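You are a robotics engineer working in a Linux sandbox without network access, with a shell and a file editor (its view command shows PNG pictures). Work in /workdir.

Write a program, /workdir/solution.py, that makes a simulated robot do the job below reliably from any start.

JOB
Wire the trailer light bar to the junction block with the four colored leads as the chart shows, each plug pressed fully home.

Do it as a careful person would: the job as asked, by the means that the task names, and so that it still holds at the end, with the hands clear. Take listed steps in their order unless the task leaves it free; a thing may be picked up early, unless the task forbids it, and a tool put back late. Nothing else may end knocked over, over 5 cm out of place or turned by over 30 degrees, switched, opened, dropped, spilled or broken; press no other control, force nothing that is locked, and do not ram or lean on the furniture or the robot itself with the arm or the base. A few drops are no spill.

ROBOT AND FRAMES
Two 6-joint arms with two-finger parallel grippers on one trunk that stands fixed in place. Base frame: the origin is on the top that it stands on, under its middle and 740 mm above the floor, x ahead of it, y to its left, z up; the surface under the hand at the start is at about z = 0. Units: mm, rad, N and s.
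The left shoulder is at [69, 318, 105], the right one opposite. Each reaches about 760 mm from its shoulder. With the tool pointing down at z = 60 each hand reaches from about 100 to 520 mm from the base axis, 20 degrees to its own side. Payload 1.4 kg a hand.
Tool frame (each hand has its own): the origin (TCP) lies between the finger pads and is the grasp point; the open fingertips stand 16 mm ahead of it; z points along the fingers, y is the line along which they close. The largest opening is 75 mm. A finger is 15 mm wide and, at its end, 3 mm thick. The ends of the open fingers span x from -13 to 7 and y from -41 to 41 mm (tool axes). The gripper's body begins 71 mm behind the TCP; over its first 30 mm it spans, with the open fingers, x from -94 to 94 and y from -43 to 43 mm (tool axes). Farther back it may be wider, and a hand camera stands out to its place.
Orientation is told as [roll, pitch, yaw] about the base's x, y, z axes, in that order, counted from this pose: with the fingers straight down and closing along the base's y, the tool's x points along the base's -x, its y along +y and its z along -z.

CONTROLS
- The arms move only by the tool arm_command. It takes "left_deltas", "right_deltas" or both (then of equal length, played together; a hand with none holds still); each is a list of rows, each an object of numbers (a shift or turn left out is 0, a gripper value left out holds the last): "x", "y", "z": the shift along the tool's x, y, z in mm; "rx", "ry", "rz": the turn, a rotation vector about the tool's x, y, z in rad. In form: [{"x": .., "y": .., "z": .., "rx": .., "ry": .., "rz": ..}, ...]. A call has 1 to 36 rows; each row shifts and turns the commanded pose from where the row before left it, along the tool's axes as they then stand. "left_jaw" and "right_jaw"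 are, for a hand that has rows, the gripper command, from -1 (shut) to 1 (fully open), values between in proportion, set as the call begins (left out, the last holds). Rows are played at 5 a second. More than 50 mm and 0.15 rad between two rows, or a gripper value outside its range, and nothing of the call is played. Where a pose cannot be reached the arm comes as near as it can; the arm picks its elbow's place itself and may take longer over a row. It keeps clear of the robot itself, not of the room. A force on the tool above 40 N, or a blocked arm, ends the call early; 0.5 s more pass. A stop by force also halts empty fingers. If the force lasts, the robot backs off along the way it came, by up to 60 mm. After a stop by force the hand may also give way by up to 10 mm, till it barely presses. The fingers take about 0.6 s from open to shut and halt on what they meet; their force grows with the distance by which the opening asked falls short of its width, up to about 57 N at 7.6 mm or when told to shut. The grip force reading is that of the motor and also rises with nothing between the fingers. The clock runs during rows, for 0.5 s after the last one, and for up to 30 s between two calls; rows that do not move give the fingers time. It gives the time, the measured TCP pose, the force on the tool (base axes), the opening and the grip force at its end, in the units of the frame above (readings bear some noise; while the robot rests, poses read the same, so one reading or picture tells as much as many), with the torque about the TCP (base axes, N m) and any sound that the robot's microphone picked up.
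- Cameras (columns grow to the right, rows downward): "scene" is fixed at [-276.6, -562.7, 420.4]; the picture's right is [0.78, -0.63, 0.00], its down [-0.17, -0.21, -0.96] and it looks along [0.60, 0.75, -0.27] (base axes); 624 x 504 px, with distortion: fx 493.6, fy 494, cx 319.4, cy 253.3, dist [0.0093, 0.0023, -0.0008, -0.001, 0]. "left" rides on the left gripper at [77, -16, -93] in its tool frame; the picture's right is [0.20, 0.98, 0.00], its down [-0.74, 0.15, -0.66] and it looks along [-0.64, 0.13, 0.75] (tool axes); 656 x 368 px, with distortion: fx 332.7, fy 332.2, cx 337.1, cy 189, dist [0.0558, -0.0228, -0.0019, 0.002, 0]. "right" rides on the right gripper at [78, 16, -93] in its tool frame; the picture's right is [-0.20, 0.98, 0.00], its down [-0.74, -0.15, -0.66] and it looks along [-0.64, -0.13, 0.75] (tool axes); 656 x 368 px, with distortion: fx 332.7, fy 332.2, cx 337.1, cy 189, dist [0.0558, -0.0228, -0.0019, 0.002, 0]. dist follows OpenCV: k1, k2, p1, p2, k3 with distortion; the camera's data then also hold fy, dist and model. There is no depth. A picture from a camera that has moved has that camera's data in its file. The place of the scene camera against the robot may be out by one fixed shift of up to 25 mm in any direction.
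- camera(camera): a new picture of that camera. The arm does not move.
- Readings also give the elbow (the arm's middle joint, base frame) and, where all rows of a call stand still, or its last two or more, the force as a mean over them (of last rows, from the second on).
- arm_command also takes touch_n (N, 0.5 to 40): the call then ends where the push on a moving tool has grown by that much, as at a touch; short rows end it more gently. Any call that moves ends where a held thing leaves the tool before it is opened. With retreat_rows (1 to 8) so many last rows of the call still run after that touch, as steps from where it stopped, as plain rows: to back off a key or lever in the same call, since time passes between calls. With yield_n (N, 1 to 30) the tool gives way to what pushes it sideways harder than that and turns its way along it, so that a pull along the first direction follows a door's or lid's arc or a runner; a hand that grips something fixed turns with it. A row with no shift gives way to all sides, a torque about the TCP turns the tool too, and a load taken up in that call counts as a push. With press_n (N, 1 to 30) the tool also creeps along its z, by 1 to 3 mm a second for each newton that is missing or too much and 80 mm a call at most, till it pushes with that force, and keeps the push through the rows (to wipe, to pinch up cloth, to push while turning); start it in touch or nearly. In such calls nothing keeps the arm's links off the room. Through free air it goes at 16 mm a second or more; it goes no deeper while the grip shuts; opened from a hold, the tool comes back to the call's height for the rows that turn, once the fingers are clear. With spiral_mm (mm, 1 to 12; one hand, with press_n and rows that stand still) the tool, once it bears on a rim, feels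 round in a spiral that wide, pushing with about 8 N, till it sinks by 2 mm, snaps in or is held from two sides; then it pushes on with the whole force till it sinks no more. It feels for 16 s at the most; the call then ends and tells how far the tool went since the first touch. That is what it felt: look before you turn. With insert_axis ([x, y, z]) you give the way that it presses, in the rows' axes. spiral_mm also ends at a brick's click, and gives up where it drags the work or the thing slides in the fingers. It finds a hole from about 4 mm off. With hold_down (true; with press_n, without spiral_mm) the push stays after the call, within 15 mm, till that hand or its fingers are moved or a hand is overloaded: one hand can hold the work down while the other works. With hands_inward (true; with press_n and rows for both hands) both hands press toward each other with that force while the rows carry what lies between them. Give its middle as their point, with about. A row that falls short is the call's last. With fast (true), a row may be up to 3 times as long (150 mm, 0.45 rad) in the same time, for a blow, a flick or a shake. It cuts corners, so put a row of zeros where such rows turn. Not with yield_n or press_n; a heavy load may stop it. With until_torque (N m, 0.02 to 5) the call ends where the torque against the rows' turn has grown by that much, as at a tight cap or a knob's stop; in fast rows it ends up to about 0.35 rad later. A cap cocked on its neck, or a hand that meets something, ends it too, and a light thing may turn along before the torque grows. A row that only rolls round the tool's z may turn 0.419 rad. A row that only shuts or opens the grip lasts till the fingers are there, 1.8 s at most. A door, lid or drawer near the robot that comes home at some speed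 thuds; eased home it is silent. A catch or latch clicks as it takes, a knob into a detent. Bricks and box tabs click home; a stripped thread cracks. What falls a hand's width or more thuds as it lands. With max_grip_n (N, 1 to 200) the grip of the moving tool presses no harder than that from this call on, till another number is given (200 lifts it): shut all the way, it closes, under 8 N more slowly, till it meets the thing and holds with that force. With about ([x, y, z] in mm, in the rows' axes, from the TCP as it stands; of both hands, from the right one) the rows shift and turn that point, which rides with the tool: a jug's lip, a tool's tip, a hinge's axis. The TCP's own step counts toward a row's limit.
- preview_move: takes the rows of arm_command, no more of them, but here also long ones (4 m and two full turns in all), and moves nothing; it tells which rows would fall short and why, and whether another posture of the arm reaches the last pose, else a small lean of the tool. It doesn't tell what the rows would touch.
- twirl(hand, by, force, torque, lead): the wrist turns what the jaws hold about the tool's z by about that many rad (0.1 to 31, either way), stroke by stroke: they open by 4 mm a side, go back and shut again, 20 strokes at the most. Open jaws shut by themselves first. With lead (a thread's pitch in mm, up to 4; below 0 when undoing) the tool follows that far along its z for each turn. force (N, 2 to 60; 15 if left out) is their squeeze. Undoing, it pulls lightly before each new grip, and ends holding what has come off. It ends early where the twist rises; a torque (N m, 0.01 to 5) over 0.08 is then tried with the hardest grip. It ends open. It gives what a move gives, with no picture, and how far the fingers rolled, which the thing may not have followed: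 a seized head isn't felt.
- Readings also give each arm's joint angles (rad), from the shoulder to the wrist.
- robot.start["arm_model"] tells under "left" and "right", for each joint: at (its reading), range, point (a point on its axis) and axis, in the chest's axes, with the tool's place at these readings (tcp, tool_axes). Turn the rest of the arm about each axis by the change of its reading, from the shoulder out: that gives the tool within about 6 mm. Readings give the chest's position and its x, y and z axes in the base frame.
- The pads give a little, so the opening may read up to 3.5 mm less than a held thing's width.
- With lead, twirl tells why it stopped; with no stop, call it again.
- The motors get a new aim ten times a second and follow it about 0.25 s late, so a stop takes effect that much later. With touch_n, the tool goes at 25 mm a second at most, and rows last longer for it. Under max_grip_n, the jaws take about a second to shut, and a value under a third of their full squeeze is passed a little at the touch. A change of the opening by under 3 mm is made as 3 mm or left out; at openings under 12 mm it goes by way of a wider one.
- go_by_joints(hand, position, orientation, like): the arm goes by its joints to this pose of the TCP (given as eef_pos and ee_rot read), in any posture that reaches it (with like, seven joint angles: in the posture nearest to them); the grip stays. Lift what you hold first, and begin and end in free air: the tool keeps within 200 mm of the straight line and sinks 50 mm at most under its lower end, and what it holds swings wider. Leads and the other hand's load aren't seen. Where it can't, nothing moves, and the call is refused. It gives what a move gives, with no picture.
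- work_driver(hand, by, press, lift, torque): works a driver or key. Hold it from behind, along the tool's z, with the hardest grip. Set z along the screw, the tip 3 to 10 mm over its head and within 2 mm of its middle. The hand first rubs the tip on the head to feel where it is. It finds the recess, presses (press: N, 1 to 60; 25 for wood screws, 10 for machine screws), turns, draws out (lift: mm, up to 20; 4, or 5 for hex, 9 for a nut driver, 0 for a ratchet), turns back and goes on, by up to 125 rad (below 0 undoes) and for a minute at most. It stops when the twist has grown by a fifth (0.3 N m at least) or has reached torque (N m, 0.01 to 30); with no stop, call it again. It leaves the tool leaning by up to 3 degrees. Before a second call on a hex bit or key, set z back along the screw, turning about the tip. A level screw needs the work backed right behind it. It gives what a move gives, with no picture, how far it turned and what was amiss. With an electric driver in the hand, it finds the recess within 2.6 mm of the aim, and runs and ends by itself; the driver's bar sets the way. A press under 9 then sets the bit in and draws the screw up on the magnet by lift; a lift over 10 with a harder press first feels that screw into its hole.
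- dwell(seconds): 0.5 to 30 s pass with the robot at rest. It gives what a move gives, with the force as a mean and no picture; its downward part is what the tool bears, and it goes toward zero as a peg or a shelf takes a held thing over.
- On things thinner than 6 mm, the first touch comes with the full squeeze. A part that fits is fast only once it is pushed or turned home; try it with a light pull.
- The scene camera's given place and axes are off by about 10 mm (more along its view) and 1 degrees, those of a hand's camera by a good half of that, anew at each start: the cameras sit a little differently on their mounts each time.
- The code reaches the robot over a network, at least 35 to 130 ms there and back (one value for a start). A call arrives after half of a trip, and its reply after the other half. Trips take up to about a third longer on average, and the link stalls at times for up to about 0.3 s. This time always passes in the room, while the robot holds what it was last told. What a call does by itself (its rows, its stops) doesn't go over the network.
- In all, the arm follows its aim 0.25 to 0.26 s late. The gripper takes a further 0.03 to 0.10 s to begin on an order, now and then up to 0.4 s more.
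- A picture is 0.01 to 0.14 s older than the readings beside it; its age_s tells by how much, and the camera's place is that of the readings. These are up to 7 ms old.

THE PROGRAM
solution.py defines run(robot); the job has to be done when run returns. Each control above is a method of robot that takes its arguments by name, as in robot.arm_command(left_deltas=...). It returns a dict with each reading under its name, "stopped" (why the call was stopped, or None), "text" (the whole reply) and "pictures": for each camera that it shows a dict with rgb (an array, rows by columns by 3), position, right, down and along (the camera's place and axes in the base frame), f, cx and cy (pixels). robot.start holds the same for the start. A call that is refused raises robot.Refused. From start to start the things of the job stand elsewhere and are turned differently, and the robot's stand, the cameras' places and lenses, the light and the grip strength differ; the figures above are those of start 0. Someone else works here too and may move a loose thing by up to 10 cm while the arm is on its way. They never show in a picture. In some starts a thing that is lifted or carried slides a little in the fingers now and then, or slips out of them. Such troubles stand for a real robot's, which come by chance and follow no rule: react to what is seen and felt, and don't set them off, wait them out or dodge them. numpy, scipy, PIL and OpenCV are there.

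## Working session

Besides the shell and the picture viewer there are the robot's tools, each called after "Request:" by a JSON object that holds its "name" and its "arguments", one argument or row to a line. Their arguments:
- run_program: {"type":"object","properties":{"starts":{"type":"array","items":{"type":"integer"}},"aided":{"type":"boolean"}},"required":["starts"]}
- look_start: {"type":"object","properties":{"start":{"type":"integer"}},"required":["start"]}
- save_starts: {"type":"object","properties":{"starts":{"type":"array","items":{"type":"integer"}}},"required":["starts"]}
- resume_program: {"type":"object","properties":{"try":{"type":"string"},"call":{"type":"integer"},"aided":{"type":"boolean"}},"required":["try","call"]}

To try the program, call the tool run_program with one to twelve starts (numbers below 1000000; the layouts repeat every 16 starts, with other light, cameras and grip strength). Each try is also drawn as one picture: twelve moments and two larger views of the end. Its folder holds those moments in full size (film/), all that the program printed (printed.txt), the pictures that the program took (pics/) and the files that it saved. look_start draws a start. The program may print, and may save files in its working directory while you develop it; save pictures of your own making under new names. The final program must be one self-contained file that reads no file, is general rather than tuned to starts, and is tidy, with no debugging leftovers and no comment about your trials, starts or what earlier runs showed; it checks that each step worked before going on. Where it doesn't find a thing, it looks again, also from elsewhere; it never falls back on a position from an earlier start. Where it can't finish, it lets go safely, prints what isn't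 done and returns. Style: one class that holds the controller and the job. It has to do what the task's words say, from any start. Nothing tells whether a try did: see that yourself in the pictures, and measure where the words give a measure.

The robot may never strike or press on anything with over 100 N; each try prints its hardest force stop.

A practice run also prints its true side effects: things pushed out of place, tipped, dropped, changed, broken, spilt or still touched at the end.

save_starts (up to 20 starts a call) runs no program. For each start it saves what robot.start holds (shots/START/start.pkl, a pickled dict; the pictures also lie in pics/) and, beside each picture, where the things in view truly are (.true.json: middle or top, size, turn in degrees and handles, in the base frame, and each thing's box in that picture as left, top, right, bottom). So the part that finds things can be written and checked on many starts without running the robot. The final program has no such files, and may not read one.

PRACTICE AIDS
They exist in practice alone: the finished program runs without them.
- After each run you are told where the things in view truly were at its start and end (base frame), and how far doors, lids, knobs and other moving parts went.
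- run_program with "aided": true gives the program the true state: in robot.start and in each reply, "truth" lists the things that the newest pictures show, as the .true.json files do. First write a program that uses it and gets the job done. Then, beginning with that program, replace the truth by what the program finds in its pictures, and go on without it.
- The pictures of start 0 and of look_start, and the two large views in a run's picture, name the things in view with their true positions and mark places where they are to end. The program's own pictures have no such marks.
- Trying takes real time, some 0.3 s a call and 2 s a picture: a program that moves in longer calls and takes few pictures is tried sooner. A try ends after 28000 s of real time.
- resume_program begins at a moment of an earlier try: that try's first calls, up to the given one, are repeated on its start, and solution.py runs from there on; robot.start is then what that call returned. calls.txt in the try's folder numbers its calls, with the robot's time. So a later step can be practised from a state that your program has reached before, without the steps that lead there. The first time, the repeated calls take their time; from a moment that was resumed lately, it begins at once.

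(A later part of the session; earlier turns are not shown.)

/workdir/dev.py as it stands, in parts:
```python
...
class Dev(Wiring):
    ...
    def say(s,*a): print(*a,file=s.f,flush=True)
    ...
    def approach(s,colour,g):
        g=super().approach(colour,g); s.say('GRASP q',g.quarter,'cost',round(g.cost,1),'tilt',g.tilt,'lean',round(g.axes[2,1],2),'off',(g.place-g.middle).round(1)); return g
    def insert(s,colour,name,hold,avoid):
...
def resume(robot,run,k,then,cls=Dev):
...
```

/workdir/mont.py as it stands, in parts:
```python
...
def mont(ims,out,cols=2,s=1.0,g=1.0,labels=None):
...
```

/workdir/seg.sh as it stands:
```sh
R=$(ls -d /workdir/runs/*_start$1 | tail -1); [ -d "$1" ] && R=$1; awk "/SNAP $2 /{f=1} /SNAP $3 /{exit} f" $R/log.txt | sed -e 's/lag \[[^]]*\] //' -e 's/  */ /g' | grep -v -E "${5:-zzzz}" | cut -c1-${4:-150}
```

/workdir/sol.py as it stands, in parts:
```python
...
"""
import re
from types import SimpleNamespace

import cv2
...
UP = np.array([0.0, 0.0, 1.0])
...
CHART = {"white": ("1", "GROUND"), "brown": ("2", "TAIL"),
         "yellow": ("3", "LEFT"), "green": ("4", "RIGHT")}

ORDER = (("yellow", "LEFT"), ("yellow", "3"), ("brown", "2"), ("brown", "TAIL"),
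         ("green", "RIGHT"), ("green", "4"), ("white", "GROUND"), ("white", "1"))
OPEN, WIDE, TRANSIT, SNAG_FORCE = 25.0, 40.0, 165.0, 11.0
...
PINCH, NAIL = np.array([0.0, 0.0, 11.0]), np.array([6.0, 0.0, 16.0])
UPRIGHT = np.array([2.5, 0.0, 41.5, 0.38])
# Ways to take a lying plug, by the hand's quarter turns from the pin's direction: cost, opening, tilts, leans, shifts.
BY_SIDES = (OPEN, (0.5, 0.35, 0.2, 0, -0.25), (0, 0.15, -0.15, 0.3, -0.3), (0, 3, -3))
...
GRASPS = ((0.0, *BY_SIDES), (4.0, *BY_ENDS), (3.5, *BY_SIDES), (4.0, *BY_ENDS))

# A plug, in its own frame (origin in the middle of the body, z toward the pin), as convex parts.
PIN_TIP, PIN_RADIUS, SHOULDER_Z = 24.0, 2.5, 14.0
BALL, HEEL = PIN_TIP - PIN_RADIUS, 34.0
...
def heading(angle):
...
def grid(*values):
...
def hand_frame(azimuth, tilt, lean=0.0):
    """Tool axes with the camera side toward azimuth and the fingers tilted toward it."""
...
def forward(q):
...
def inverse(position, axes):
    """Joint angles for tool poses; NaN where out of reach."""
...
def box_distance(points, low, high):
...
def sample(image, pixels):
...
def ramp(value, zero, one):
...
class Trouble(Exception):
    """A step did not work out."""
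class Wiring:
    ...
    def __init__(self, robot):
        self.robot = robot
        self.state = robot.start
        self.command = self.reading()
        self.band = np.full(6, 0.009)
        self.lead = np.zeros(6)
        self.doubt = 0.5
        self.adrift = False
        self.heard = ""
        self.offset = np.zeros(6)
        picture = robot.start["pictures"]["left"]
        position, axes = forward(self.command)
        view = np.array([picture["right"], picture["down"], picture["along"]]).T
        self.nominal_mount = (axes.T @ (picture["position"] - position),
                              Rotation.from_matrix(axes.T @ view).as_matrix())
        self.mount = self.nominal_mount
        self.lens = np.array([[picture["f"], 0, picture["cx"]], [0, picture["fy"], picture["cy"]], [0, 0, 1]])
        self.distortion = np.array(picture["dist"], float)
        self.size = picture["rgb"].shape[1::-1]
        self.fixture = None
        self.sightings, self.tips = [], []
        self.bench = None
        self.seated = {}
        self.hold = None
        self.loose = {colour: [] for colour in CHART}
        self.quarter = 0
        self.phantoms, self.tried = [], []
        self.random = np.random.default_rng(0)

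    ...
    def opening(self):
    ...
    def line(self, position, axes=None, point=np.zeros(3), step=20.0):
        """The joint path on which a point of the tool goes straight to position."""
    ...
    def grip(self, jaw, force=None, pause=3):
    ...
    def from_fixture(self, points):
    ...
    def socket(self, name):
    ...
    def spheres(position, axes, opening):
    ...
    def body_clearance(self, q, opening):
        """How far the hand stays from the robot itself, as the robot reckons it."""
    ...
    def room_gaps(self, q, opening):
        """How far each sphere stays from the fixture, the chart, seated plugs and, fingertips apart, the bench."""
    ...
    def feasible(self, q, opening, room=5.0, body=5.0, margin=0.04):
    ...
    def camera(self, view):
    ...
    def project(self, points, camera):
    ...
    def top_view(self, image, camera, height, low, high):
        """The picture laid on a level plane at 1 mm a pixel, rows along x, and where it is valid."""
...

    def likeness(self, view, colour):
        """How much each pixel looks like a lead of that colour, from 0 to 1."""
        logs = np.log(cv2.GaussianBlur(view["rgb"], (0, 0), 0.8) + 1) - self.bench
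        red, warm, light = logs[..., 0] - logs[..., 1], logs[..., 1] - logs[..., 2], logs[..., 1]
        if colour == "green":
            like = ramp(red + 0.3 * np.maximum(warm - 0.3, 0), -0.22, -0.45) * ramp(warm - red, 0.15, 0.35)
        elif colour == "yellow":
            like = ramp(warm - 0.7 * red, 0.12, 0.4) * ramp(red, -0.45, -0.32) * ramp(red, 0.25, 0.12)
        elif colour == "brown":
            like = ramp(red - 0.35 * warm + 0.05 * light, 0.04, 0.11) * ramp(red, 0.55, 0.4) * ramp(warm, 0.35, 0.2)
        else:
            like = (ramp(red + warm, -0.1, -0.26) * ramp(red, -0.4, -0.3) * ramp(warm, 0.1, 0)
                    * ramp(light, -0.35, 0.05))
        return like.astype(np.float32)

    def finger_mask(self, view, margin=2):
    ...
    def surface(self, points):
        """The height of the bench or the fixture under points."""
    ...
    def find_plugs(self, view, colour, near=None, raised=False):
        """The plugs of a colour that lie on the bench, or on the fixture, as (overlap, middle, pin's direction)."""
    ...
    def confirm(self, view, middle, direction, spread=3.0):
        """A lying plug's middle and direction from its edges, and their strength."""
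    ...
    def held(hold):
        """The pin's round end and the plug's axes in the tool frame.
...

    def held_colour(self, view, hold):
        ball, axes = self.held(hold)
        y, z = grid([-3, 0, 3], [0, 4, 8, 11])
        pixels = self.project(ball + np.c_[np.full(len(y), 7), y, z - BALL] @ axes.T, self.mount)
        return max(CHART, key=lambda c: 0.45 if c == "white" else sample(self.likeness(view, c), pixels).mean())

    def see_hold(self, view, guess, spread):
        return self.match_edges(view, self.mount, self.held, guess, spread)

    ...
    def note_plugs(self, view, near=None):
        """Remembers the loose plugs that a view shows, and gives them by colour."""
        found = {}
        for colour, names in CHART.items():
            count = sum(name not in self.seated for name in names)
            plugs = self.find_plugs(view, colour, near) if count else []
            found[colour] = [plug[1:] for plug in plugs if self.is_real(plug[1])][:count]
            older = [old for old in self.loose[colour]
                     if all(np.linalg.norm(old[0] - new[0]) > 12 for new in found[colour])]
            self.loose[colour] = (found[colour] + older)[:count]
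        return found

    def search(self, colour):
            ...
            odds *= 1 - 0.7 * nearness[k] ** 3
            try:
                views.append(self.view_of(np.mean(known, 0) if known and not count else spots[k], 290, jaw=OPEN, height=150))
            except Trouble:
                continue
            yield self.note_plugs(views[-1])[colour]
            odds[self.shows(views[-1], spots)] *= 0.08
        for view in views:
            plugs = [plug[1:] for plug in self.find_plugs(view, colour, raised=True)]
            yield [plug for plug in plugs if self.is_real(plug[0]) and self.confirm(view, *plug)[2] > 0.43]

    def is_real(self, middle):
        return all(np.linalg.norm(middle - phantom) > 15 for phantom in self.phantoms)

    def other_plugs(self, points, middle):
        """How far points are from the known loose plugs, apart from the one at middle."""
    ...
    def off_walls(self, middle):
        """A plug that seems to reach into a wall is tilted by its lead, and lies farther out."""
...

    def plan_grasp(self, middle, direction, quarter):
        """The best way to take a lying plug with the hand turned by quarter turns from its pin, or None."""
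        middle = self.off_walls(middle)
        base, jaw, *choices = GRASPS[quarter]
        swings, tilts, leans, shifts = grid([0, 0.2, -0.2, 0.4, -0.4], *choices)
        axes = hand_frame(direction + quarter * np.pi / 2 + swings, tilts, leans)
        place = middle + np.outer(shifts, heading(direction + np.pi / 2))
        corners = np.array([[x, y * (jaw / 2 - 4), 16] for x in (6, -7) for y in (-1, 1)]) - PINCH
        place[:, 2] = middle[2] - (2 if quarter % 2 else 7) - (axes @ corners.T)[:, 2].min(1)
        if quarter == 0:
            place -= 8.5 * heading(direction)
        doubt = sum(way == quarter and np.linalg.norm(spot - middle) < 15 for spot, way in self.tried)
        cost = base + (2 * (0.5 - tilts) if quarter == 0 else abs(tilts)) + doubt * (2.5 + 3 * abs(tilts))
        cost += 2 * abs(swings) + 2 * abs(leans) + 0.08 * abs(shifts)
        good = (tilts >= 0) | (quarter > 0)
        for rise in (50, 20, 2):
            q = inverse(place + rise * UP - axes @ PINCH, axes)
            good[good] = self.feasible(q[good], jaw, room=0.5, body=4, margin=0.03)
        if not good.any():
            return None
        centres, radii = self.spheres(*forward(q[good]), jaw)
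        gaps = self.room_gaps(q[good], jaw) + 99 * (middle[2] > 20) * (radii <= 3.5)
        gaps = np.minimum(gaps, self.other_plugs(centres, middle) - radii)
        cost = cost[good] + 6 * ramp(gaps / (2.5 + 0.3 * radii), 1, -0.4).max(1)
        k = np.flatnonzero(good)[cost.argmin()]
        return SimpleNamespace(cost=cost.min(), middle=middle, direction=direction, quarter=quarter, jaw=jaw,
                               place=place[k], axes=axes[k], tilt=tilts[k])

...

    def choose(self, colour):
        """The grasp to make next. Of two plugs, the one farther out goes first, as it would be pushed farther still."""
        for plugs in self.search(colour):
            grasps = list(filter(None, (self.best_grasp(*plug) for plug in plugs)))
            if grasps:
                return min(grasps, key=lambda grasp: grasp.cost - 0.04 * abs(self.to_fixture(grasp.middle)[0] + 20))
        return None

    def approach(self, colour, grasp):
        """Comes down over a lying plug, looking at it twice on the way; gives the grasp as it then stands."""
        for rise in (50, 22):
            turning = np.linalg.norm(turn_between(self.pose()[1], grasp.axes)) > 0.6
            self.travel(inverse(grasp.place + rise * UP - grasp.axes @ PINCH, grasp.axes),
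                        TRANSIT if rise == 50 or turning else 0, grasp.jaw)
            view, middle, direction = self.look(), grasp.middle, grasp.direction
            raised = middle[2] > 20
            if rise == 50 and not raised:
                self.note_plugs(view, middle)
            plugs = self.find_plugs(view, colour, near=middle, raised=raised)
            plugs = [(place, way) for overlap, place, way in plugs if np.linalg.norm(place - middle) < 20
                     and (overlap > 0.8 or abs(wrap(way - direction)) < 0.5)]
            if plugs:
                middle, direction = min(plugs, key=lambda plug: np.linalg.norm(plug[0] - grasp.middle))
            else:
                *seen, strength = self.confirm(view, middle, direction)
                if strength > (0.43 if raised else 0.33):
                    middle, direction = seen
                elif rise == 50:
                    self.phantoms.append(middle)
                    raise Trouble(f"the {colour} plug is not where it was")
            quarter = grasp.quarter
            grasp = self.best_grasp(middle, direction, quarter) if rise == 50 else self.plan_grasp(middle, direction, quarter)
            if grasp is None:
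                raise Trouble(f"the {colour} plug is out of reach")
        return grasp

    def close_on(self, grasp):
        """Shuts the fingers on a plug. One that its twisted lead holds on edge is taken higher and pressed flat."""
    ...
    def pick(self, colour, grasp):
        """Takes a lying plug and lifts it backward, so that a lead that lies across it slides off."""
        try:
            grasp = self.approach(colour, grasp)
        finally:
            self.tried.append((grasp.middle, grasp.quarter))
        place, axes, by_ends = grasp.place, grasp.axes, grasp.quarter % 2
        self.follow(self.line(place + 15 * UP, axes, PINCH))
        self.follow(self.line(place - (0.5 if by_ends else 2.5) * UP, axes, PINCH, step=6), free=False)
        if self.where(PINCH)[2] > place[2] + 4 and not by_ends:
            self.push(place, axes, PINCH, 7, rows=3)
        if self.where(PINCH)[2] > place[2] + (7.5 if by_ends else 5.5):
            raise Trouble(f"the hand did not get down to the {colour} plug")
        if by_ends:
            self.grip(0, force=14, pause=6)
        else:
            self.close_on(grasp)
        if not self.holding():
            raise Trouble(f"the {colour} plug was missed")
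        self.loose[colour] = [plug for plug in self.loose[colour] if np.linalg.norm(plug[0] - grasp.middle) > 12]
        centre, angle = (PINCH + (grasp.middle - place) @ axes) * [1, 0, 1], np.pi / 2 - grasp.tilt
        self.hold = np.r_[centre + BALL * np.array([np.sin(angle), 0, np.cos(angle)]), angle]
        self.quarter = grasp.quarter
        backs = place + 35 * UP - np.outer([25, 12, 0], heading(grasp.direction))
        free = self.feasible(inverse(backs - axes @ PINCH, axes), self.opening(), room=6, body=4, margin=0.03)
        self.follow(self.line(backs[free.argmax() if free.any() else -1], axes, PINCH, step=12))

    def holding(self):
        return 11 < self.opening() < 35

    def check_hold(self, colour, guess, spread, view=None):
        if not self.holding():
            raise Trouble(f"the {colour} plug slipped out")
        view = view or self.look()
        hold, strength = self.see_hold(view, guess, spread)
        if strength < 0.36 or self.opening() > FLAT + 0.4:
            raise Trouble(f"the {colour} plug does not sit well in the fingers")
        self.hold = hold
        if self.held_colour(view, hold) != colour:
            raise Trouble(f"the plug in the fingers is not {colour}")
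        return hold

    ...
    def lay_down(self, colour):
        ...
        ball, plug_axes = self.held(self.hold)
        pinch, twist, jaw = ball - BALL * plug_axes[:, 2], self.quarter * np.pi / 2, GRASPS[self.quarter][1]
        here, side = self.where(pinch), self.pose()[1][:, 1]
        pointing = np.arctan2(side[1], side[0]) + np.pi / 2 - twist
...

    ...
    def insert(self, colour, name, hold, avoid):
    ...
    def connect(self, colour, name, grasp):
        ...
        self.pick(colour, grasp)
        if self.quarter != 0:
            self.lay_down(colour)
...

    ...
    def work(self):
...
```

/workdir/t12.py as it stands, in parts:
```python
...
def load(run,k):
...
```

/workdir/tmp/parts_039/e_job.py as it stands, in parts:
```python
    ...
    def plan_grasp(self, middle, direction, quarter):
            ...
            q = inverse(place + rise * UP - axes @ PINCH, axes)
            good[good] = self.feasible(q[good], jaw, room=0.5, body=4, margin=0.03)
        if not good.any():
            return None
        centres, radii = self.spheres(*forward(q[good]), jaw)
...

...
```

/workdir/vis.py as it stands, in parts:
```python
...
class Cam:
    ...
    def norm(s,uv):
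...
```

```bash
cd /workdir && python vw.py 25 3 0.75 1 7 13 25 26 27 28 29 30; sh seg.sh runs/039_start25 9 11 210 "LOOK|travel<view_of"
```

```text
SNAP 9 call 112 connect ['brown', '2']
PICK brown [-113. 112. 7.] 171 cost 1.24 angle 61 lean -17
 . 17 travel<approach t 229.9 p [152.3 337.9 74. ] F [0.1, 0.5, 1.3] o 25.0 0.0 
 find 26 brown [(0.87, [-120, 81, 8], 152), (0.7, [-110, 111, 8], 168)] truth [([-111, 113, 7], 90), ([-118, 82, 12], 66)]
 . 2 travel<approach t 235.8 p [157.4 333.7 46.1] F [1.9, 0.9, -0.6] o 25.0 0.0 
 find 27 brown [(0.88, [-122, 81, 8], 153), (0.72, [-114, 112, 8], 170), (0.69, [-102, 106, 7], 350), (0.69, [-72, 102, 7], 183)] truth [([-115, 113, 7], 90), ([-121, 82, 12], 67)]
GRASP q 0 cost 1.4 tilt 0.5 lean -0.3 off [ 8.4 -1.5 2.9]
 . 1 pick<pick t 240.2 p [151.2 335.8 39. ] F [0.0, -1.1, 1.3] o 25.0 0.0 
 . 4 pick<pick t 241.1 p [150.4 335.7 32.8] F [0.8, -0.3, 1.4] o 25.0 0.1 ["left hand out of reach, approached as far as the arm can: row 2 (row 2: the arm would meet the robot's body; short by 3.0 mm and 0.017
 . 3 push<pick t 242.3 p [157.4 339. 22.4] F [1.3, 0.6, 13.2] o 24.6 0.1 
 . 1 grip<close_on t 244.7 p [156.6 340.9 21.2] F [1.4, 1.5, 10.9] o 14.7 9.8 
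 . 1 grip<close_on t 245.9 p [157.8 337.5 22.4] F [2.3, 0.8, 11.1] o 24.6 0.0 
 . 6 close_on<close_on t 247.7 p [152.6 339.6 25. ] F [0.2, 0.4, 0.4] o 25.0 0.0 
 . 1 grip<close_on t 250.5 p [152. 339.8 24.1] F [0.7, -0.4, 0.9] o 3.5 11.7 
 . 6 push<close_on t 252.3 p [156.1 340.9 18.8] F [-1.1, 0.3, 13.5] o 3.5 12.2 
 . 1 grip<close_on t 254.2 p [156. 340.9 18.8] F [-0.8, 0.2, 14.2] o 3.8 5.0 
 . 5 unload<close_on t 256.3 p [153. 340.3 22. ] F [-0.2, -0.8, 3.4] o 3.8 5.5 
 . 1 grip<close_on t 257.7 p [152.9 340.2 22.2] F [0.0, 0.1, 3.0] o 3.5 14.6 
SQUARED 8 3.5
TROUBLE the brown plug was missed
 . 1 unload<let_go t 258.5 p [152.8 340.1 22.3] F [0.7, -1.0, 3.5] o 3.5 14.4 
 . 1 grip<let_go t 259.9 p [153.7 334.7 24.7] F [1.5, -0.8, 2.6] o 25.3 0.1 
SNAP 10 call 132 connect ['brown', '2']
PICK brown [-138. 111. 7.] 178 cost 5.29 angle 61 lean 17
 . 18 travel<approach t 283.4 p [128.4 332.7 73.6] F [1.8, 0.1, -0.1] o 25.3 0.0 
 find 30 brown [] truth [([-136, 108, 7], 90), ([-138, 80, 11], 73)]
 confirm 30 [115. 332. 10.] [114. 331. 10.] 0.3
TROUBLE the brown plug is not where it was
 . 1 unload<let_go t 287.1 p [126.8 332.6 73.2] F [-1.0, 0.4, -0.8] o 25.3 0.1 
 . 1 grip<let_go t 288.5 p [126.9 332.6 73.3] F [0.2, 0.3, -0.6] o 37.4 0.1 ls: cannot access '/workdir/runs/*_startruns/039_start25': No such file or directory
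```

View /workdir/tmp/m.png

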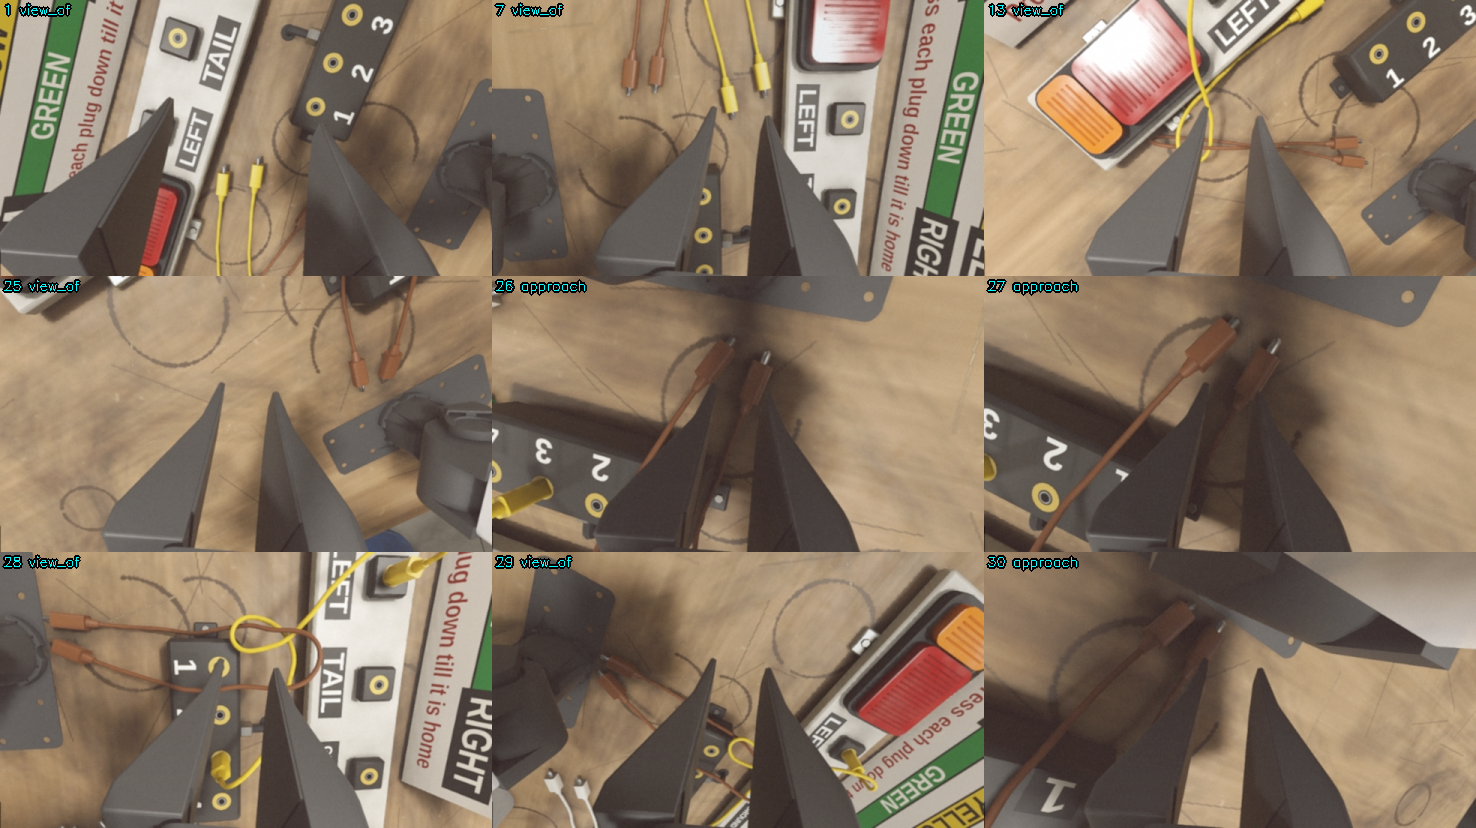

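```bash
cd /workdir && cat > t20.py <<'E'
from t15 import *
import glob
ims=[]
for run in ('runs/039_start25','runs/039_start20','runs/039_start19','runs/039_start28'):
    w,V=load(run,0)
    for sgn in (1,-1):
        c=w.from_fixture([0,sgn*290,0]); best=None
        for v in V[:8]:
            cam=w.camera(v); top,valid=w.top_view(v['rgb'],cam,2,c[:2].astype(int)-[130,110],c[:2].astype(int)+[110,110])
            m,_=w.top_view(w.finger_mask(v),cam,2,c[:2].astype(int)-[130,110],c[:2].astype(int)+[110,110])
            sc=(valid*(1-m)).mean()/np.linalg.norm(cam[0]-c)**0.5
            if best is None or sc>best[0]: best=(sc,top*valid[...,None])
        ims.append(best[1][::-1,::-1,::-1].astype(np.uint8).copy())
mont(ims,'tmp/m.png',4,1.7,0.8,['']*len(ims))
E
python t20.py
```

```text
(no output)
```

View /workdir/tmp/m.png

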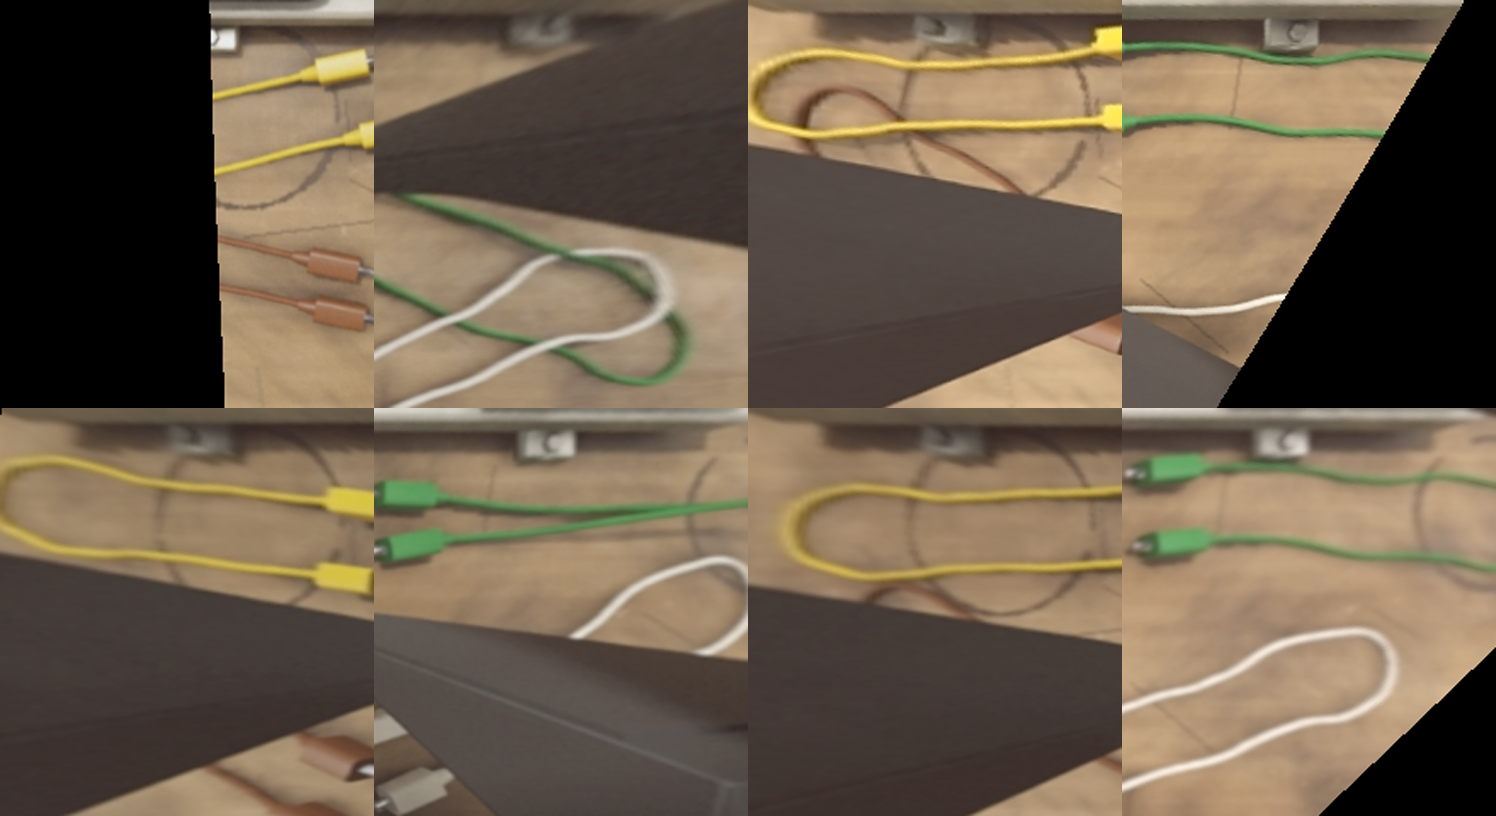

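```bash
cd /workdir && cat > t21.py <<'E'
from t15 import *
import glob,re
rows=[]
for run in sorted(glob.glob('runs/03[09]_start*')):
    w,V=load(run,0)
    for i,v in enumerate(V):
        if 'hold' not in v: continue
        w.offset,w.mount,w.fixture=v['offset'],v['mount'],v['fixture']; p=forward(v['q']+w.offset)[0]; f=w.fixture[0]; sh=f-[259.5,270 if f[1]>245 else 220,0]
        T=sorted([(np.linalg.norm(np.array(t['centre'])+sh-p),t['name'].split()[0]) for t in v['truth'] if 'plug' in t['name']])
        if not T or T[0][0]>32 or v['opening']<11: continue
        ball,axes=w.held(v['hold']); y,z=grid([-3,0,3],[0,4,8,11]); px=w.project(ball+np.c_[np.full(len(y),7),y,z-BALL]@axes.T,w.mount)
        logs=np.log(cv2.GaussianBlur(v['rgb'],(0,0),0.8)+1)-w.bench; L=np.median([sample(logs[...,k],px) for k in range(3)],1)
        rows.append((T[0][1],L[0]-L[1],L[1]-L[2],L[1],w.held_colour(v,v['hold']),run[-11:],i))
pickle.dump(rows,open('tmp/held.pkl','wb'))
im=np.full((600,900,3),120,np.uint8); C=dict(white=(255,255,255),brown=(20,40,120),yellow=(0,230,255),green=(0,160,0))
for c,r,wm,l,g,run,i in rows:
    p=(int(550+r*450),int(420-wm*400)); cv2.circle(im,p,2,C[c],-1)
    if g!=c: cv2.circle(im,p,7,(0,0,255),1); print(c,g,run,i,round(r,2),round(wm,2),round(l,2))
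cv2.line(im,(550,0),(550,600),(0,0,0)); cv2.line(im,(0,420),(900,420),(0,0,0)); cv2.imwrite('tmp/m.png',im)
for c in CHART: a=np.array([r[1:4] for r in rows if r[0]==c]); print(c,len(a),np.percentile(a,[1,50,99],axis=0).T.round(2).tolist())
E
python t21.py
```

```text
brown white 030_start24 32 -0.05 -0.19 0.28
green white 030_start25 66 -0.26 0.06 -0.83
brown white 039_start20 35 -0.01 -0.14 0.13
brown white 039_start21 32 0.03 -0.13 0.14
white 110 [[-0.25, -0.18, -0.03], [-0.29, -0.21, -0.03], [-0.5, 0.43, 0.76]]
brown 95 [[-0.02, 0.17, 0.27], [-0.17, -0.06, 0.07], [-1.21, -0.73, 0.17]]
yellow 98 [[-0.24, 0.01, 0.1], [0.43, 0.81, 1.04], [-0.55, 0.06, 0.68]]
green 105 [[-0.95, -0.73, -0.39], [0.04, 0.25, 0.46], [-0.8, -0.08, 0.46]]
```

View /workdir/tmp/m.png

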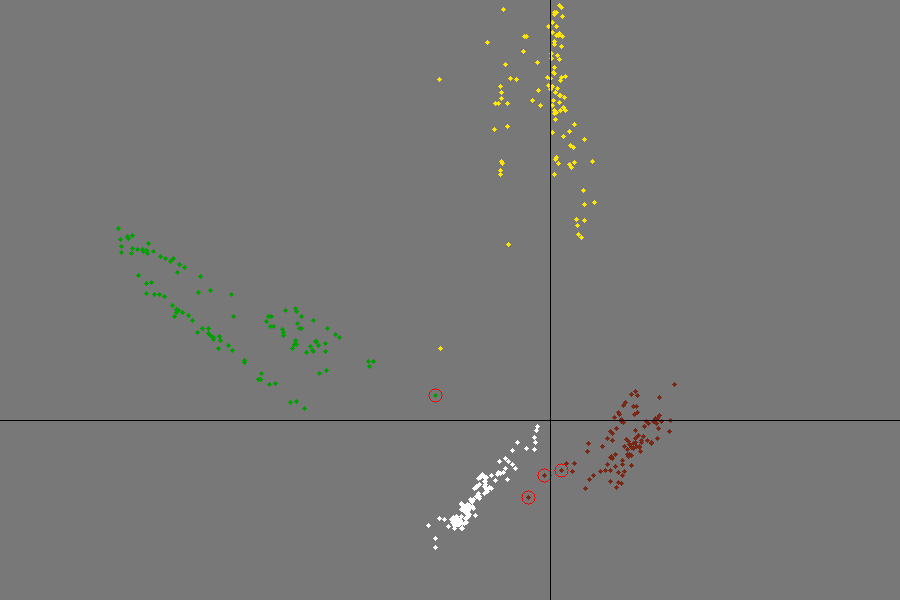

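```bash
cd /workdir && python - <<'E'
s=open('parts/d_plugs.py').read()
i=s.index('    def held_colour('); j=s.index('    def see_hold(')
s=s[:i]+'''    def has_colour(self, view, hold, colour):
        """Tells whether the held plug is of that colour, allowing for glints and the fingers' shade."""
        ball, axes = self.held(hold)
        y, z = grid([-3, 0, 3], [0, 4, 8, 11])
        pixels = self.project(ball + np.c_[np.full(len(y), 7), y, z - BALL] @ axes.T, self.mount)
        tint = [np.median(sample(plane, pixels)) for plane in self.tints(view)[:2]]
        misses = {name: np.hypot(*np.subtract(tint, TINTS[name])) for name in CHART}
        return misses[colour] < 2 * min(misses.values()) + 0.06

'''+s[j:]
s=s.replace('''    def likeness(self, view, colour):
        """How much each pixel looks like a lead of that colour, from 0 to 1."""
        logs = np.log(cv2.GaussianBlur(view["rgb"], (0, 0), 0.8) + 1) - self.bench
        red, warm, light = logs[..., 0] - logs[..., 1], logs[..., 1] - logs[..., 2], logs[..., 1]
''','''    def tints(self, view):
        """How much redder, warmer and lighter than the bench each pixel is."""
        logs = np.log(cv2.GaussianBlur(view["rgb"], (0, 0), 0.8) + 1) - self.bench
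        return logs[..., 0] - logs[..., 1], logs[..., 1] - logs[..., 2], logs[..., 1]

    def likeness(self, view, colour):
        """How much each pixel looks like a lead of that colour, from 0 to 1."""
        red, warm, light = self.tints(view)
''')
open('parts/d_plugs.py','w').write(s)

s=open('parts/a_head.py').read()
s=s.replace('''         "yellow": ("3", "LEFT"), "green": ("4", "RIGHT")}

''','''         "yellow": ("3", "LEFT"), "green": ("4", "RIGHT")}
TINTS = {"white": (-0.16, -0.19), "brown": (0.14, -0.08), "yellow": (0.0, 0.6), "green": (-0.55, 0.2)}
''')
i=s.index('# Ways to take a lying plug'); j=s.index('# A plug, in its own frame')
s=s[:i]+'''# Ways to take a lying plug: the hand's quarter turns from the pin's direction, cost, opening, and the choice
# of distances behind the plug's middle, tilts, leans and shifts. Only the first way leads on to a socket.
Way = namedtuple("Way", "quarter cost jaw backs tilts leans shifts")
LEANS = (0, 0.15, -0.15, 0.3, -0.3)
BY_BODY = Way(0, 0.0, OPEN, (8.5,), (0.5, 0.35, 0.2, 0), LEANS, (0, 3, -3))
WAYS = (BY_BODY, Way(2, 3.5, OPEN, (0,), (0.5, 0.35, 0.2, 0, -0.25), LEANS, (0, 3, -3)),
        *(Way(quarter, 4.0, WIDE, (0,), (0, 0.2, -0.15, -0.3, -0.45), (0, 0.12, -0.12), (0, 4, -4, 7, -7))
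          for quarter in (1, 3)),
        *(Way(quarter, 5.5, OPEN, (32, 45, 60), (0.35, 0, -0.25), LEANS, (0,)) for quarter in (0, 2)))

'''+s[j:]
s=s.replace('import re\n','import re\nfrom collections import namedtuple\n').replace('        self.quarter = 0\n','        self.way = BY_BODY\n')
open('parts/a_head.py','w').write(s)

s=open('parts/e_job.py').read()
i=s.index('    def plan_grasp('); j=s.index('    def choose(')
s=s[:i]+'''    def plan_grasp(self, middle, direction, way):
        """The best pose in which to take a lying plug in that way, or None."""
        middle, jaw = self.off_walls(middle), way.jaw
        swings, backs, tilts, leans, shifts = grid([0, 0.2, -0.2, 0.4, -0.4], *way[3:])
        axes = hand_frame(direction + way.quarter * np.pi / 2 + swings, tilts, leans)
        place = middle + np.outer(shifts, heading(direction + np.pi / 2)) - np.outer(backs, heading(direction))
        corners = np.array([[x, y * (jaw / 2 - 4), 16] for x in (6, -7) for y in (-1, 1)]) - PINCH
        place[:, 2] = middle[2] - (2 if way.quarter % 2 else 7) - (axes @ corners.T)[:, 2].min(1)
        doubt = sum(way == other and np.linalg.norm(spot - middle) < 15 for spot, other in self.tried)
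        cost = way.cost + (2 * (0.5 - tilts) if way == BY_BODY else abs(tilts)) + doubt * (2.5 + 3 * abs(tilts))
        cost += 2 * abs(swings) + 2 * abs(leans) + 0.08 * abs(shifts) + 0.03 * (backs - way.backs[0])
        good = np.ones(len(cost), bool)
        for rise in (50, 20, 2):
            q = inverse(place + rise * UP - axes @ PINCH, axes)
            good[good] = self.feasible(q[good], jaw, room=0.5, body=8, margin=0.03)
        if not good.any():
            return None
        centres, radii = self.spheres(*forward(q[good]), jaw)
        gaps = self.room_gaps(q[good], jaw) + 99 * (middle[2] > 20) * (radii <= 3.5)
        gaps = np.minimum(gaps, self.other_plugs(centres, middle) - radii)
        cost = cost[good] + 6 * ramp(gaps / (2.5 + 0.3 * radii), 1, -0.4).max(1)
        cost += ramp(self.body_clearance(q[good], jaw), 16, 8)
        k = np.flatnonzero(good)[cost.argmin()]
        return SimpleNamespace(cost=cost.min(), middle=middle, direction=direction, way=way,
                               place=place[k], axes=axes[k], tilt=tilts[k])

    def best_grasp(self, middle, direction, favoured=None):
        grasps = [self.plan_grasp(middle, direction, way) for way in WAYS]
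        return min(filter(None, grasps), key=lambda grasp: grasp.cost - (grasp.way == favoured), default=None)

'''+s[j:]
s=s.replace('TRANSIT if rise == 50 or turning else 0, grasp.jaw)','TRANSIT if rise == 50 or turning else 0, grasp.way.jaw)')
s=s.replace('''                elif rise == 50:
                    self.phantoms.append(middle)
                    raise Trouble(f"the {colour} plug is not where it was")
            quarter = grasp.quarter
            grasp = self.best_grasp(middle, direction, quarter) if rise == 50 else self.plan_grasp(middle, direction, quarter)
''','''                elif rise == 50 and not self.tries_at(middle):
                    raise Trouble(f"the {colour} plug is not where it was")
            grasp = (self.best_grasp if rise == 50 else self.plan_grasp)(middle, direction, grasp.way)
''')
s=s.replace('''    def is_real(self, middle):
        return all(np.linalg.norm(middle - phantom) > 15 for phantom in self.phantoms)
''','''    def tries_at(self, middle, way=None):
        return sum(way in (None, other) and np.linalg.norm(spot - middle) < 15 for spot, other in self.tried)
''')
s=s.replace("        doubt = sum(way == other and np.linalg.norm(spot - middle) < 15 for spot, other in self.tried)\n","        doubt = self.tries_at(middle, way)\n")
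s=s.replace("for plug in plugs if self.is_real(plug[1])][:count]","for plug in plugs if self.tries_at(plug[1]) < 5][:count]")
s=s.replace('''            plugs = [plug[1:] for plug in self.find_plugs(view, colour, raised=True)]
            yield [plug for plug in plugs if self.is_real(plug[0]) and self.confirm(view, *plug)[2] > 0.43]
''','''            plugs = [plug[1:] for plug in self.find_plugs(view, colour, raised=True) if plug[0] > 0.72]
            yield [plug for plug in plugs if self.tries_at(plug[0]) < 2 and self.confirm(view, *plug)[2] > 0.43]
''')
s=s.replace("self.tried.append((grasp.middle, grasp.quarter))","self.tried.append((grasp.middle, grasp.way))")
s=s.replace("        place, axes, by_ends = grasp.place, grasp.axes, grasp.quarter % 2\n","        place, axes, self.way, by_ends = grasp.place, grasp.axes, grasp.way, grasp.way.quarter % 2\n")
s=s.replace('''        if by_ends:
            self.grip(0, force=14, pause=6)
        else:
            self.close_on(grasp)
''','''        if by_ends or self.by_cord():
            self.grip(0, force=14, pause=6)
        else:
            self.close_on(grasp)
''')
s=s.replace("        self.quarter = grasp.quarter\n","")
s=s.replace('''    def holding(self):
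        return 11 < self.opening() < 35
''','''    def by_cord(self):
        return self.way.backs[0] > SHOULDER_Z

    def holding(self):
        return (1.5 if self.by_cord() else 11) < self.opening() < 35
''')
s=s.replace("        if self.held_colour(view, hold) != colour:","        if not self.has_colour(view, hold, colour):")
s=s.replace("self.quarter * np.pi / 2, GRASPS[self.quarter][1]","self.way.quarter * np.pi / 2, self.way.jaw")
s=s.replace("        if self.quarter != 0:","        if self.way != BY_BODY:")
s=s.replace("            self.phantoms, self.tried = [], []","            self.tried = []")
open('parts/e_job.py','w').write(s)
s=open('parts/a_head.py').read()
s=s.replace("        self.phantoms, self.tried = [], []","        self.tried = []")
open('parts/a_head.py','w').write(s)
s=open('dev.py').read()
s=s.replace("s.say('GRASP q',g.quarter,","s.say('GRASP q',g.way.quarter+4*(g.way.backs[0]>14),")
open('dev.py','w').write(s)
E
sh build.sh; grep -n "quarter\|phantom\|GRASPS" sol.py; cat > t22.py <<'E'
from t15 import *
w,V=load('runs/039_start25',10); w.opening=lambda:25.; w.tried=[]
for m,d in (([-113,112,7],171),([-136,108,7],178),([-138,80,7],160),([-143,114,7],182),([-139,-183,7],169)):
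    m=w.from_fixture(m); print(m.round(),[None if g is None else (round(g.cost,1),float(g.tilt),round(np.linalg.norm((g.place-m)[:2]))) for g in (w.plan_grasp(m,np.radians(d),way) for way in WAYS)])
# coverage map
w.loose={c:[] for c in CHART}; rng=np.random.default_rng(0); n=0; bad=[]
for _ in range(400):
    m=np.r_[rng.uniform(40,230),rng.uniform(-40,480),9]
    if w.surface(m)>5 or box_distance(m-[60,300,0],np.array([-34,-103,-50]),np.array([34,103,99]))<7 or np.hypot(*m[:2])<70: continue
    d=rng.uniform(0,6.28); n+=1
    if w.best_grasp(m,d) is None: bad.append((m[:2].round().astype(int).tolist(),round(np.degrees(d))))
print(n,len(bad),bad)
E
python t22.py
```

```text
66:# Ways to take a lying plug: the hand's quarter turns from the pin's direction, cost, opening, and the choice
68:Way = namedtuple("Way", "quarter cost jaw backs tilts leans shifts")
72:        *(Way(quarter, 4.0, WIDE, (0,), (0, 0.2, -0.15, -0.3, -0.45), (0, 0.12, -0.12), (0, 4, -4, 7, -7))
73:          for quarter in (1, 3)),
74:        *(Way(quarter, 5.5, OPEN, (32, 45, 60), (0.35, 0, -0.25), LEANS, (0,)) for quarter in (0, 2)))
220:        self.quarter = 0
221:        self.phantoms, self.tried = [], []
991:        axes = hand_frame(direction + way.quarter * np.pi / 2 + swings, tilts, leans)
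994:        place[:, 2] = middle[2] - (2 if way.quarter % 2 else 7) - (axes @ corners.T)[:, 2].min(1)
1071:        place, axes, self.way, by_ends = grasp.place, grasp.axes, grasp.way, grasp.way.quarter % 2
1117:        pinch, twist, jaw = ball - BALL * plug_axes[:, 2], self.way.quarter * np.pi / 2, self.way.jaw
[140. 333.   9.] [(np.float64(1.9), 0.5, 9), None, (np.float64(4.8), 0.2, 0), None, (np.float64(6.9), 0.0, 32), (np.float64(7.7), 0.0, 60)]
[117. 329.   9.] [None, None, None, None, (np.float64(8.3), 0.0, 45), None]
[115. 301.   9.] [None, None, None, None, None, None]
[110. 335.   9.] [None, None, None, None, (np.float64(9.0), 0.35, 32), None]
[114.  38.   9.] [(np.float64(0.0), 0.5, 9), (np.float64(10.1), 0.5, 0), None, (np.float64(4.5), 0.0, 0), (np.float64(5.8), 0.35, 32), (np.float64(6.1), -0.25, 32)]
318 16 [([121, 283], 358), ([195, 286], 345), ([207, 226], 124), ([123, 266], 46), ([204, 253], 174), ([48, 61], 340), ([121, 284], 136), ([202, 298], 99), ([208, 246], 254), ([203, 238], 136), ([200, 260], 186), ([106, 251], 8), ([75, -1], 330), ([200, 177], 141), ([48, 58], 33), ([89, 412], 116)]
```

```bash
cd /workdir && python - <<'E'
s=open('parts/b_motion.py').read()
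s=s.replace("        self.phantoms, self.tried = [], []","        self.tried = []").replace('        self.quarter = 0\n','        self.way = BY_BODY\n')
open('parts/b_motion.py','w').write(s)
s=open('parts/e_job.py').read()
s=s.replace("room=0.5, body=8, margin=0.03)\n        if not good.any():\n            return None","room=0.5, body=4, margin=0.03)\n        if not good.any():\n            return None")
s=s.replace("cost += ramp(self.body_clearance(q[good], jaw), 16, 8)","cost += 5 * ramp(self.body_clearance(q[good], jaw), 14, 4) ** 2")
open('parts/e_job.py','w').write(s)
s=open('parts/a_head.py').read()
s=s.replace("(32, 45, 60), (0.35, 0, -0.25)","(32, 45, 60), (0.55, 0.3, 0, -0.25)")
open('parts/a_head.py','w').write(s)
E
sh build.sh; python t22.py | sed 's/np.float64//g'; grep -n "SNAP" runs/039_start25/log.txt | sed -n 10,12p; cat x5.py | head -30
```

```text
[140. 333.   9.] [((1.6), 0.5, 9), None, ((4.6), 0.2, 0), None, ((6.9), 0.0, 32), ((7.7), 0.0, 60)]
[117. 329.   9.] [None, None, None, None, ((9.0), 0.0, 45), None]
[115. 301.   9.] [None, None, None, None, None, None]
[110. 335.   9.] [None, None, None, None, ((8.3), 0.55, 60), None]
[114.  38.   9.] [((0.0), 0.5, 9), ((8.3), -0.25, 3), None, ((4.2), 0.0, 0), ((5.8), 0.3, 32), ((6.0), -0.25, 32)]
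318 10 [([121, 283], 358), ([195, 286], 345), ([204, 253], 174), ([202, 298], 99), ([208, 246], 254), ([203, 238], 136), ([200, 260], 186), ([106, 251], 8), ([75, -1], 330), ([200, 177], 141)]
161:SNAP 9 call 112 connect ['brown', '2']
187:SNAP 10 call 132 connect ['brown', '2']
200:SNAP 11 call 141 connect ['brown', '2']
import x4
from x4 import *
class Z(Dev):
    def tell(s,tag):
        s.look(); p,R=s.pose(); T=sorted(s.tr(''),key=lambda t:np.linalg.norm(t[0]-p))
        if T: s.say('  TELL',tag,'c',(R.T@(T[0][0]-p)).round(1),'phi',T[0][1],'pinch z',s.where(PINCH)[2].round(1),'plug',s.to_fixture(T[0][0]).round(1),'o',s.opening(),s.state['left_gripper_force'],'F',s.state['left_ft_force'][2])
    def square(s,colour,grasp,lift,force,push):
        s.say('=== lift',lift,'force',force,'push',push)
        grasp=s.approach2(colour,grasp); place,axes=grasp.place,grasp.axes
        s.follow(s.line(place + 15 * UP, axes, PINCH))
        s.follow(s.line(place - 2.5 * UP, axes, PINCH, step=6), free=False)
        floor=s.where(PINCH)
        s.grip(0,force=14,pause=5); s.tell('closed')
        s.grip(OPEN, pause=1)
        s.follow(s.line(floor + lift * UP, axes, PINCH, step=2))
        s.grip(0, force=force, pause=5 if force>8 else 10); s.tell('lifted')
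        s.push(floor, axes, PINCH, push, rows=6); s.tell('pushed')
        if force>8: s.grip(0,force=1,pause=3)
        s.unload(); s.grip(0, force=14); s.tell('end')
        s.grip(OPEN, pause=1)
        s.follow(s.line(floor + 22 * UP, axes, PINCH))
        return grasp
    def approach2(s,colour,g):
        if s.where(PINCH)[2]>60: return s.approach(colour,g)
        view=s.look(); plugs=s.find_plugs(view,colour,near=g.middle)
        m,d=plugs[0][1:] if plugs else s.confirm(view,g.middle,g.direction)[:2]
        return s.plan_grasp(m,d,0)
def go(w,colour,name,*a):
    g=w.choose(colour)
    for v in ((3,1,13),(3,12,15),(4.5,1,13),(4.5,12,15)): g=w.square(colour,g,*v)
```

```bash
cd /workdir && cat > solution.py <<'E'
import sys; sys.path.insert(0,'/workdir')
import sol
from dev import *
def go(w,*a):
    sol.ORDER=sol.ORDER[:4]; w.work()
def run(robot): resume(robot,'039_start25',10,go)
E
```

```text
(no output)
```

Request:
{"name": "resume_program", "arguments": {
  "try": "039_start25",
  "call": 132,
  "aided": true
}}

```text
start 25: the program ran to its end; ended at 596 s after 192 calls; force stops 0; side effects: none; picture: runs/040_start25/film.png
truly, at the start (base frame, mm): white lamp lead middle [168.0, -25.0, 5.0]; white bullet plug middle [95.0, 92.0, 7.0], turned -163.0 degrees; white bullet plug middle [134.0, 95.0, 7.0], turned -137.0 degrees; brown lamp lead middle [224.0, 547.0, 3.0]; brown bullet plug middle [186.0, 417.0, 7.0], turned 73.0 degrees; brown bullet plug middle [214.0, 420.0, 7.0], turned -138.0 degrees; yellow lamp lead middle [271.0, 528.0, 3.0]; yellow bullet plug middle [290.0, 391.0, 7.0], turned -173.0 degrees; yellow bullet plug middle [327.0, 416.0, 7.0], turned -169.0 degrees; green lamp lead middle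 [193.0, -48.0, 3.0]; green bullet plug middle [218.0, 86.0, 7.0], turned 130.0 degrees; light bar chart middle [586.0, 347.0, 133.0], turned -92.0 degrees
truly, at the end (base frame, mm): white lamp lead middle [168.0, -25.0, 5.0]; white bullet plug middle [95.0, 92.0, 7.0], turned -163.0 degrees; white bullet plug middle [134.0, 95.0, 7.0], turned -137.0 degrees; brown lamp lead middle [361.0, 251.0, 74.0]; brown bullet plug middle [258.0, 243.0, 54.0], turned -168.0 degrees; brown bullet plug middle [416.0, 270.0, 54.0], turned 151.0 degrees; yellow lamp lead middle [358.0, 271.0, 69.0]; yellow bullet plug middle [416.0, 370.0, 55.0], turned -108.0 degrees; yellow bullet plug middle [258.0, 197.0, 54.0], turned -149.0 degrees; green lamp lead middle [193.0, -48.0, 3.0]; green bullet plug middle [218.0, 86.0, 7.0], turned 130.0 degrees; light bar chart middle [586.0, 347.0, 133.0], turned -92.0 degrees; cylinder head leaflet middle [841.0, 220.0, 133.0], turned 90.0 degrees
```

```bash
cd /workdir && python sm.py 25 | head -30
```

```text
== 040_start25
#0 brown 2: v0 pick(-138,110 176d a58) q4 laid[-160 200 9] 160
#2 brown 2: v3 pick(-130,187 132d a70) piv OK
#5 brown TAIL: v9 pick(-119,68 174d a90) !is not where it was
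#6 brown TAIL: v11 pick(-119,70 189d a90) sq8>13.8 [stop:left] !slipped out
#8 brown TAIL: v15 pick(7,122 243d a61) [stop:left] !slipped out
#10 brown TAIL: v19 pick(6,123 246d a90) q2 laid[ 20 200 9] 100
#12 brown TAIL: v22 pick(19,194 206d a90) [stop:left] !slipped out
#14 brown TAIL: v26 pick(8,127 230d a90) sq8>13.4 piv OK
real time 701 calls 256 band [6.394 9.941 9.643 5.438 9.334 8.152]
```

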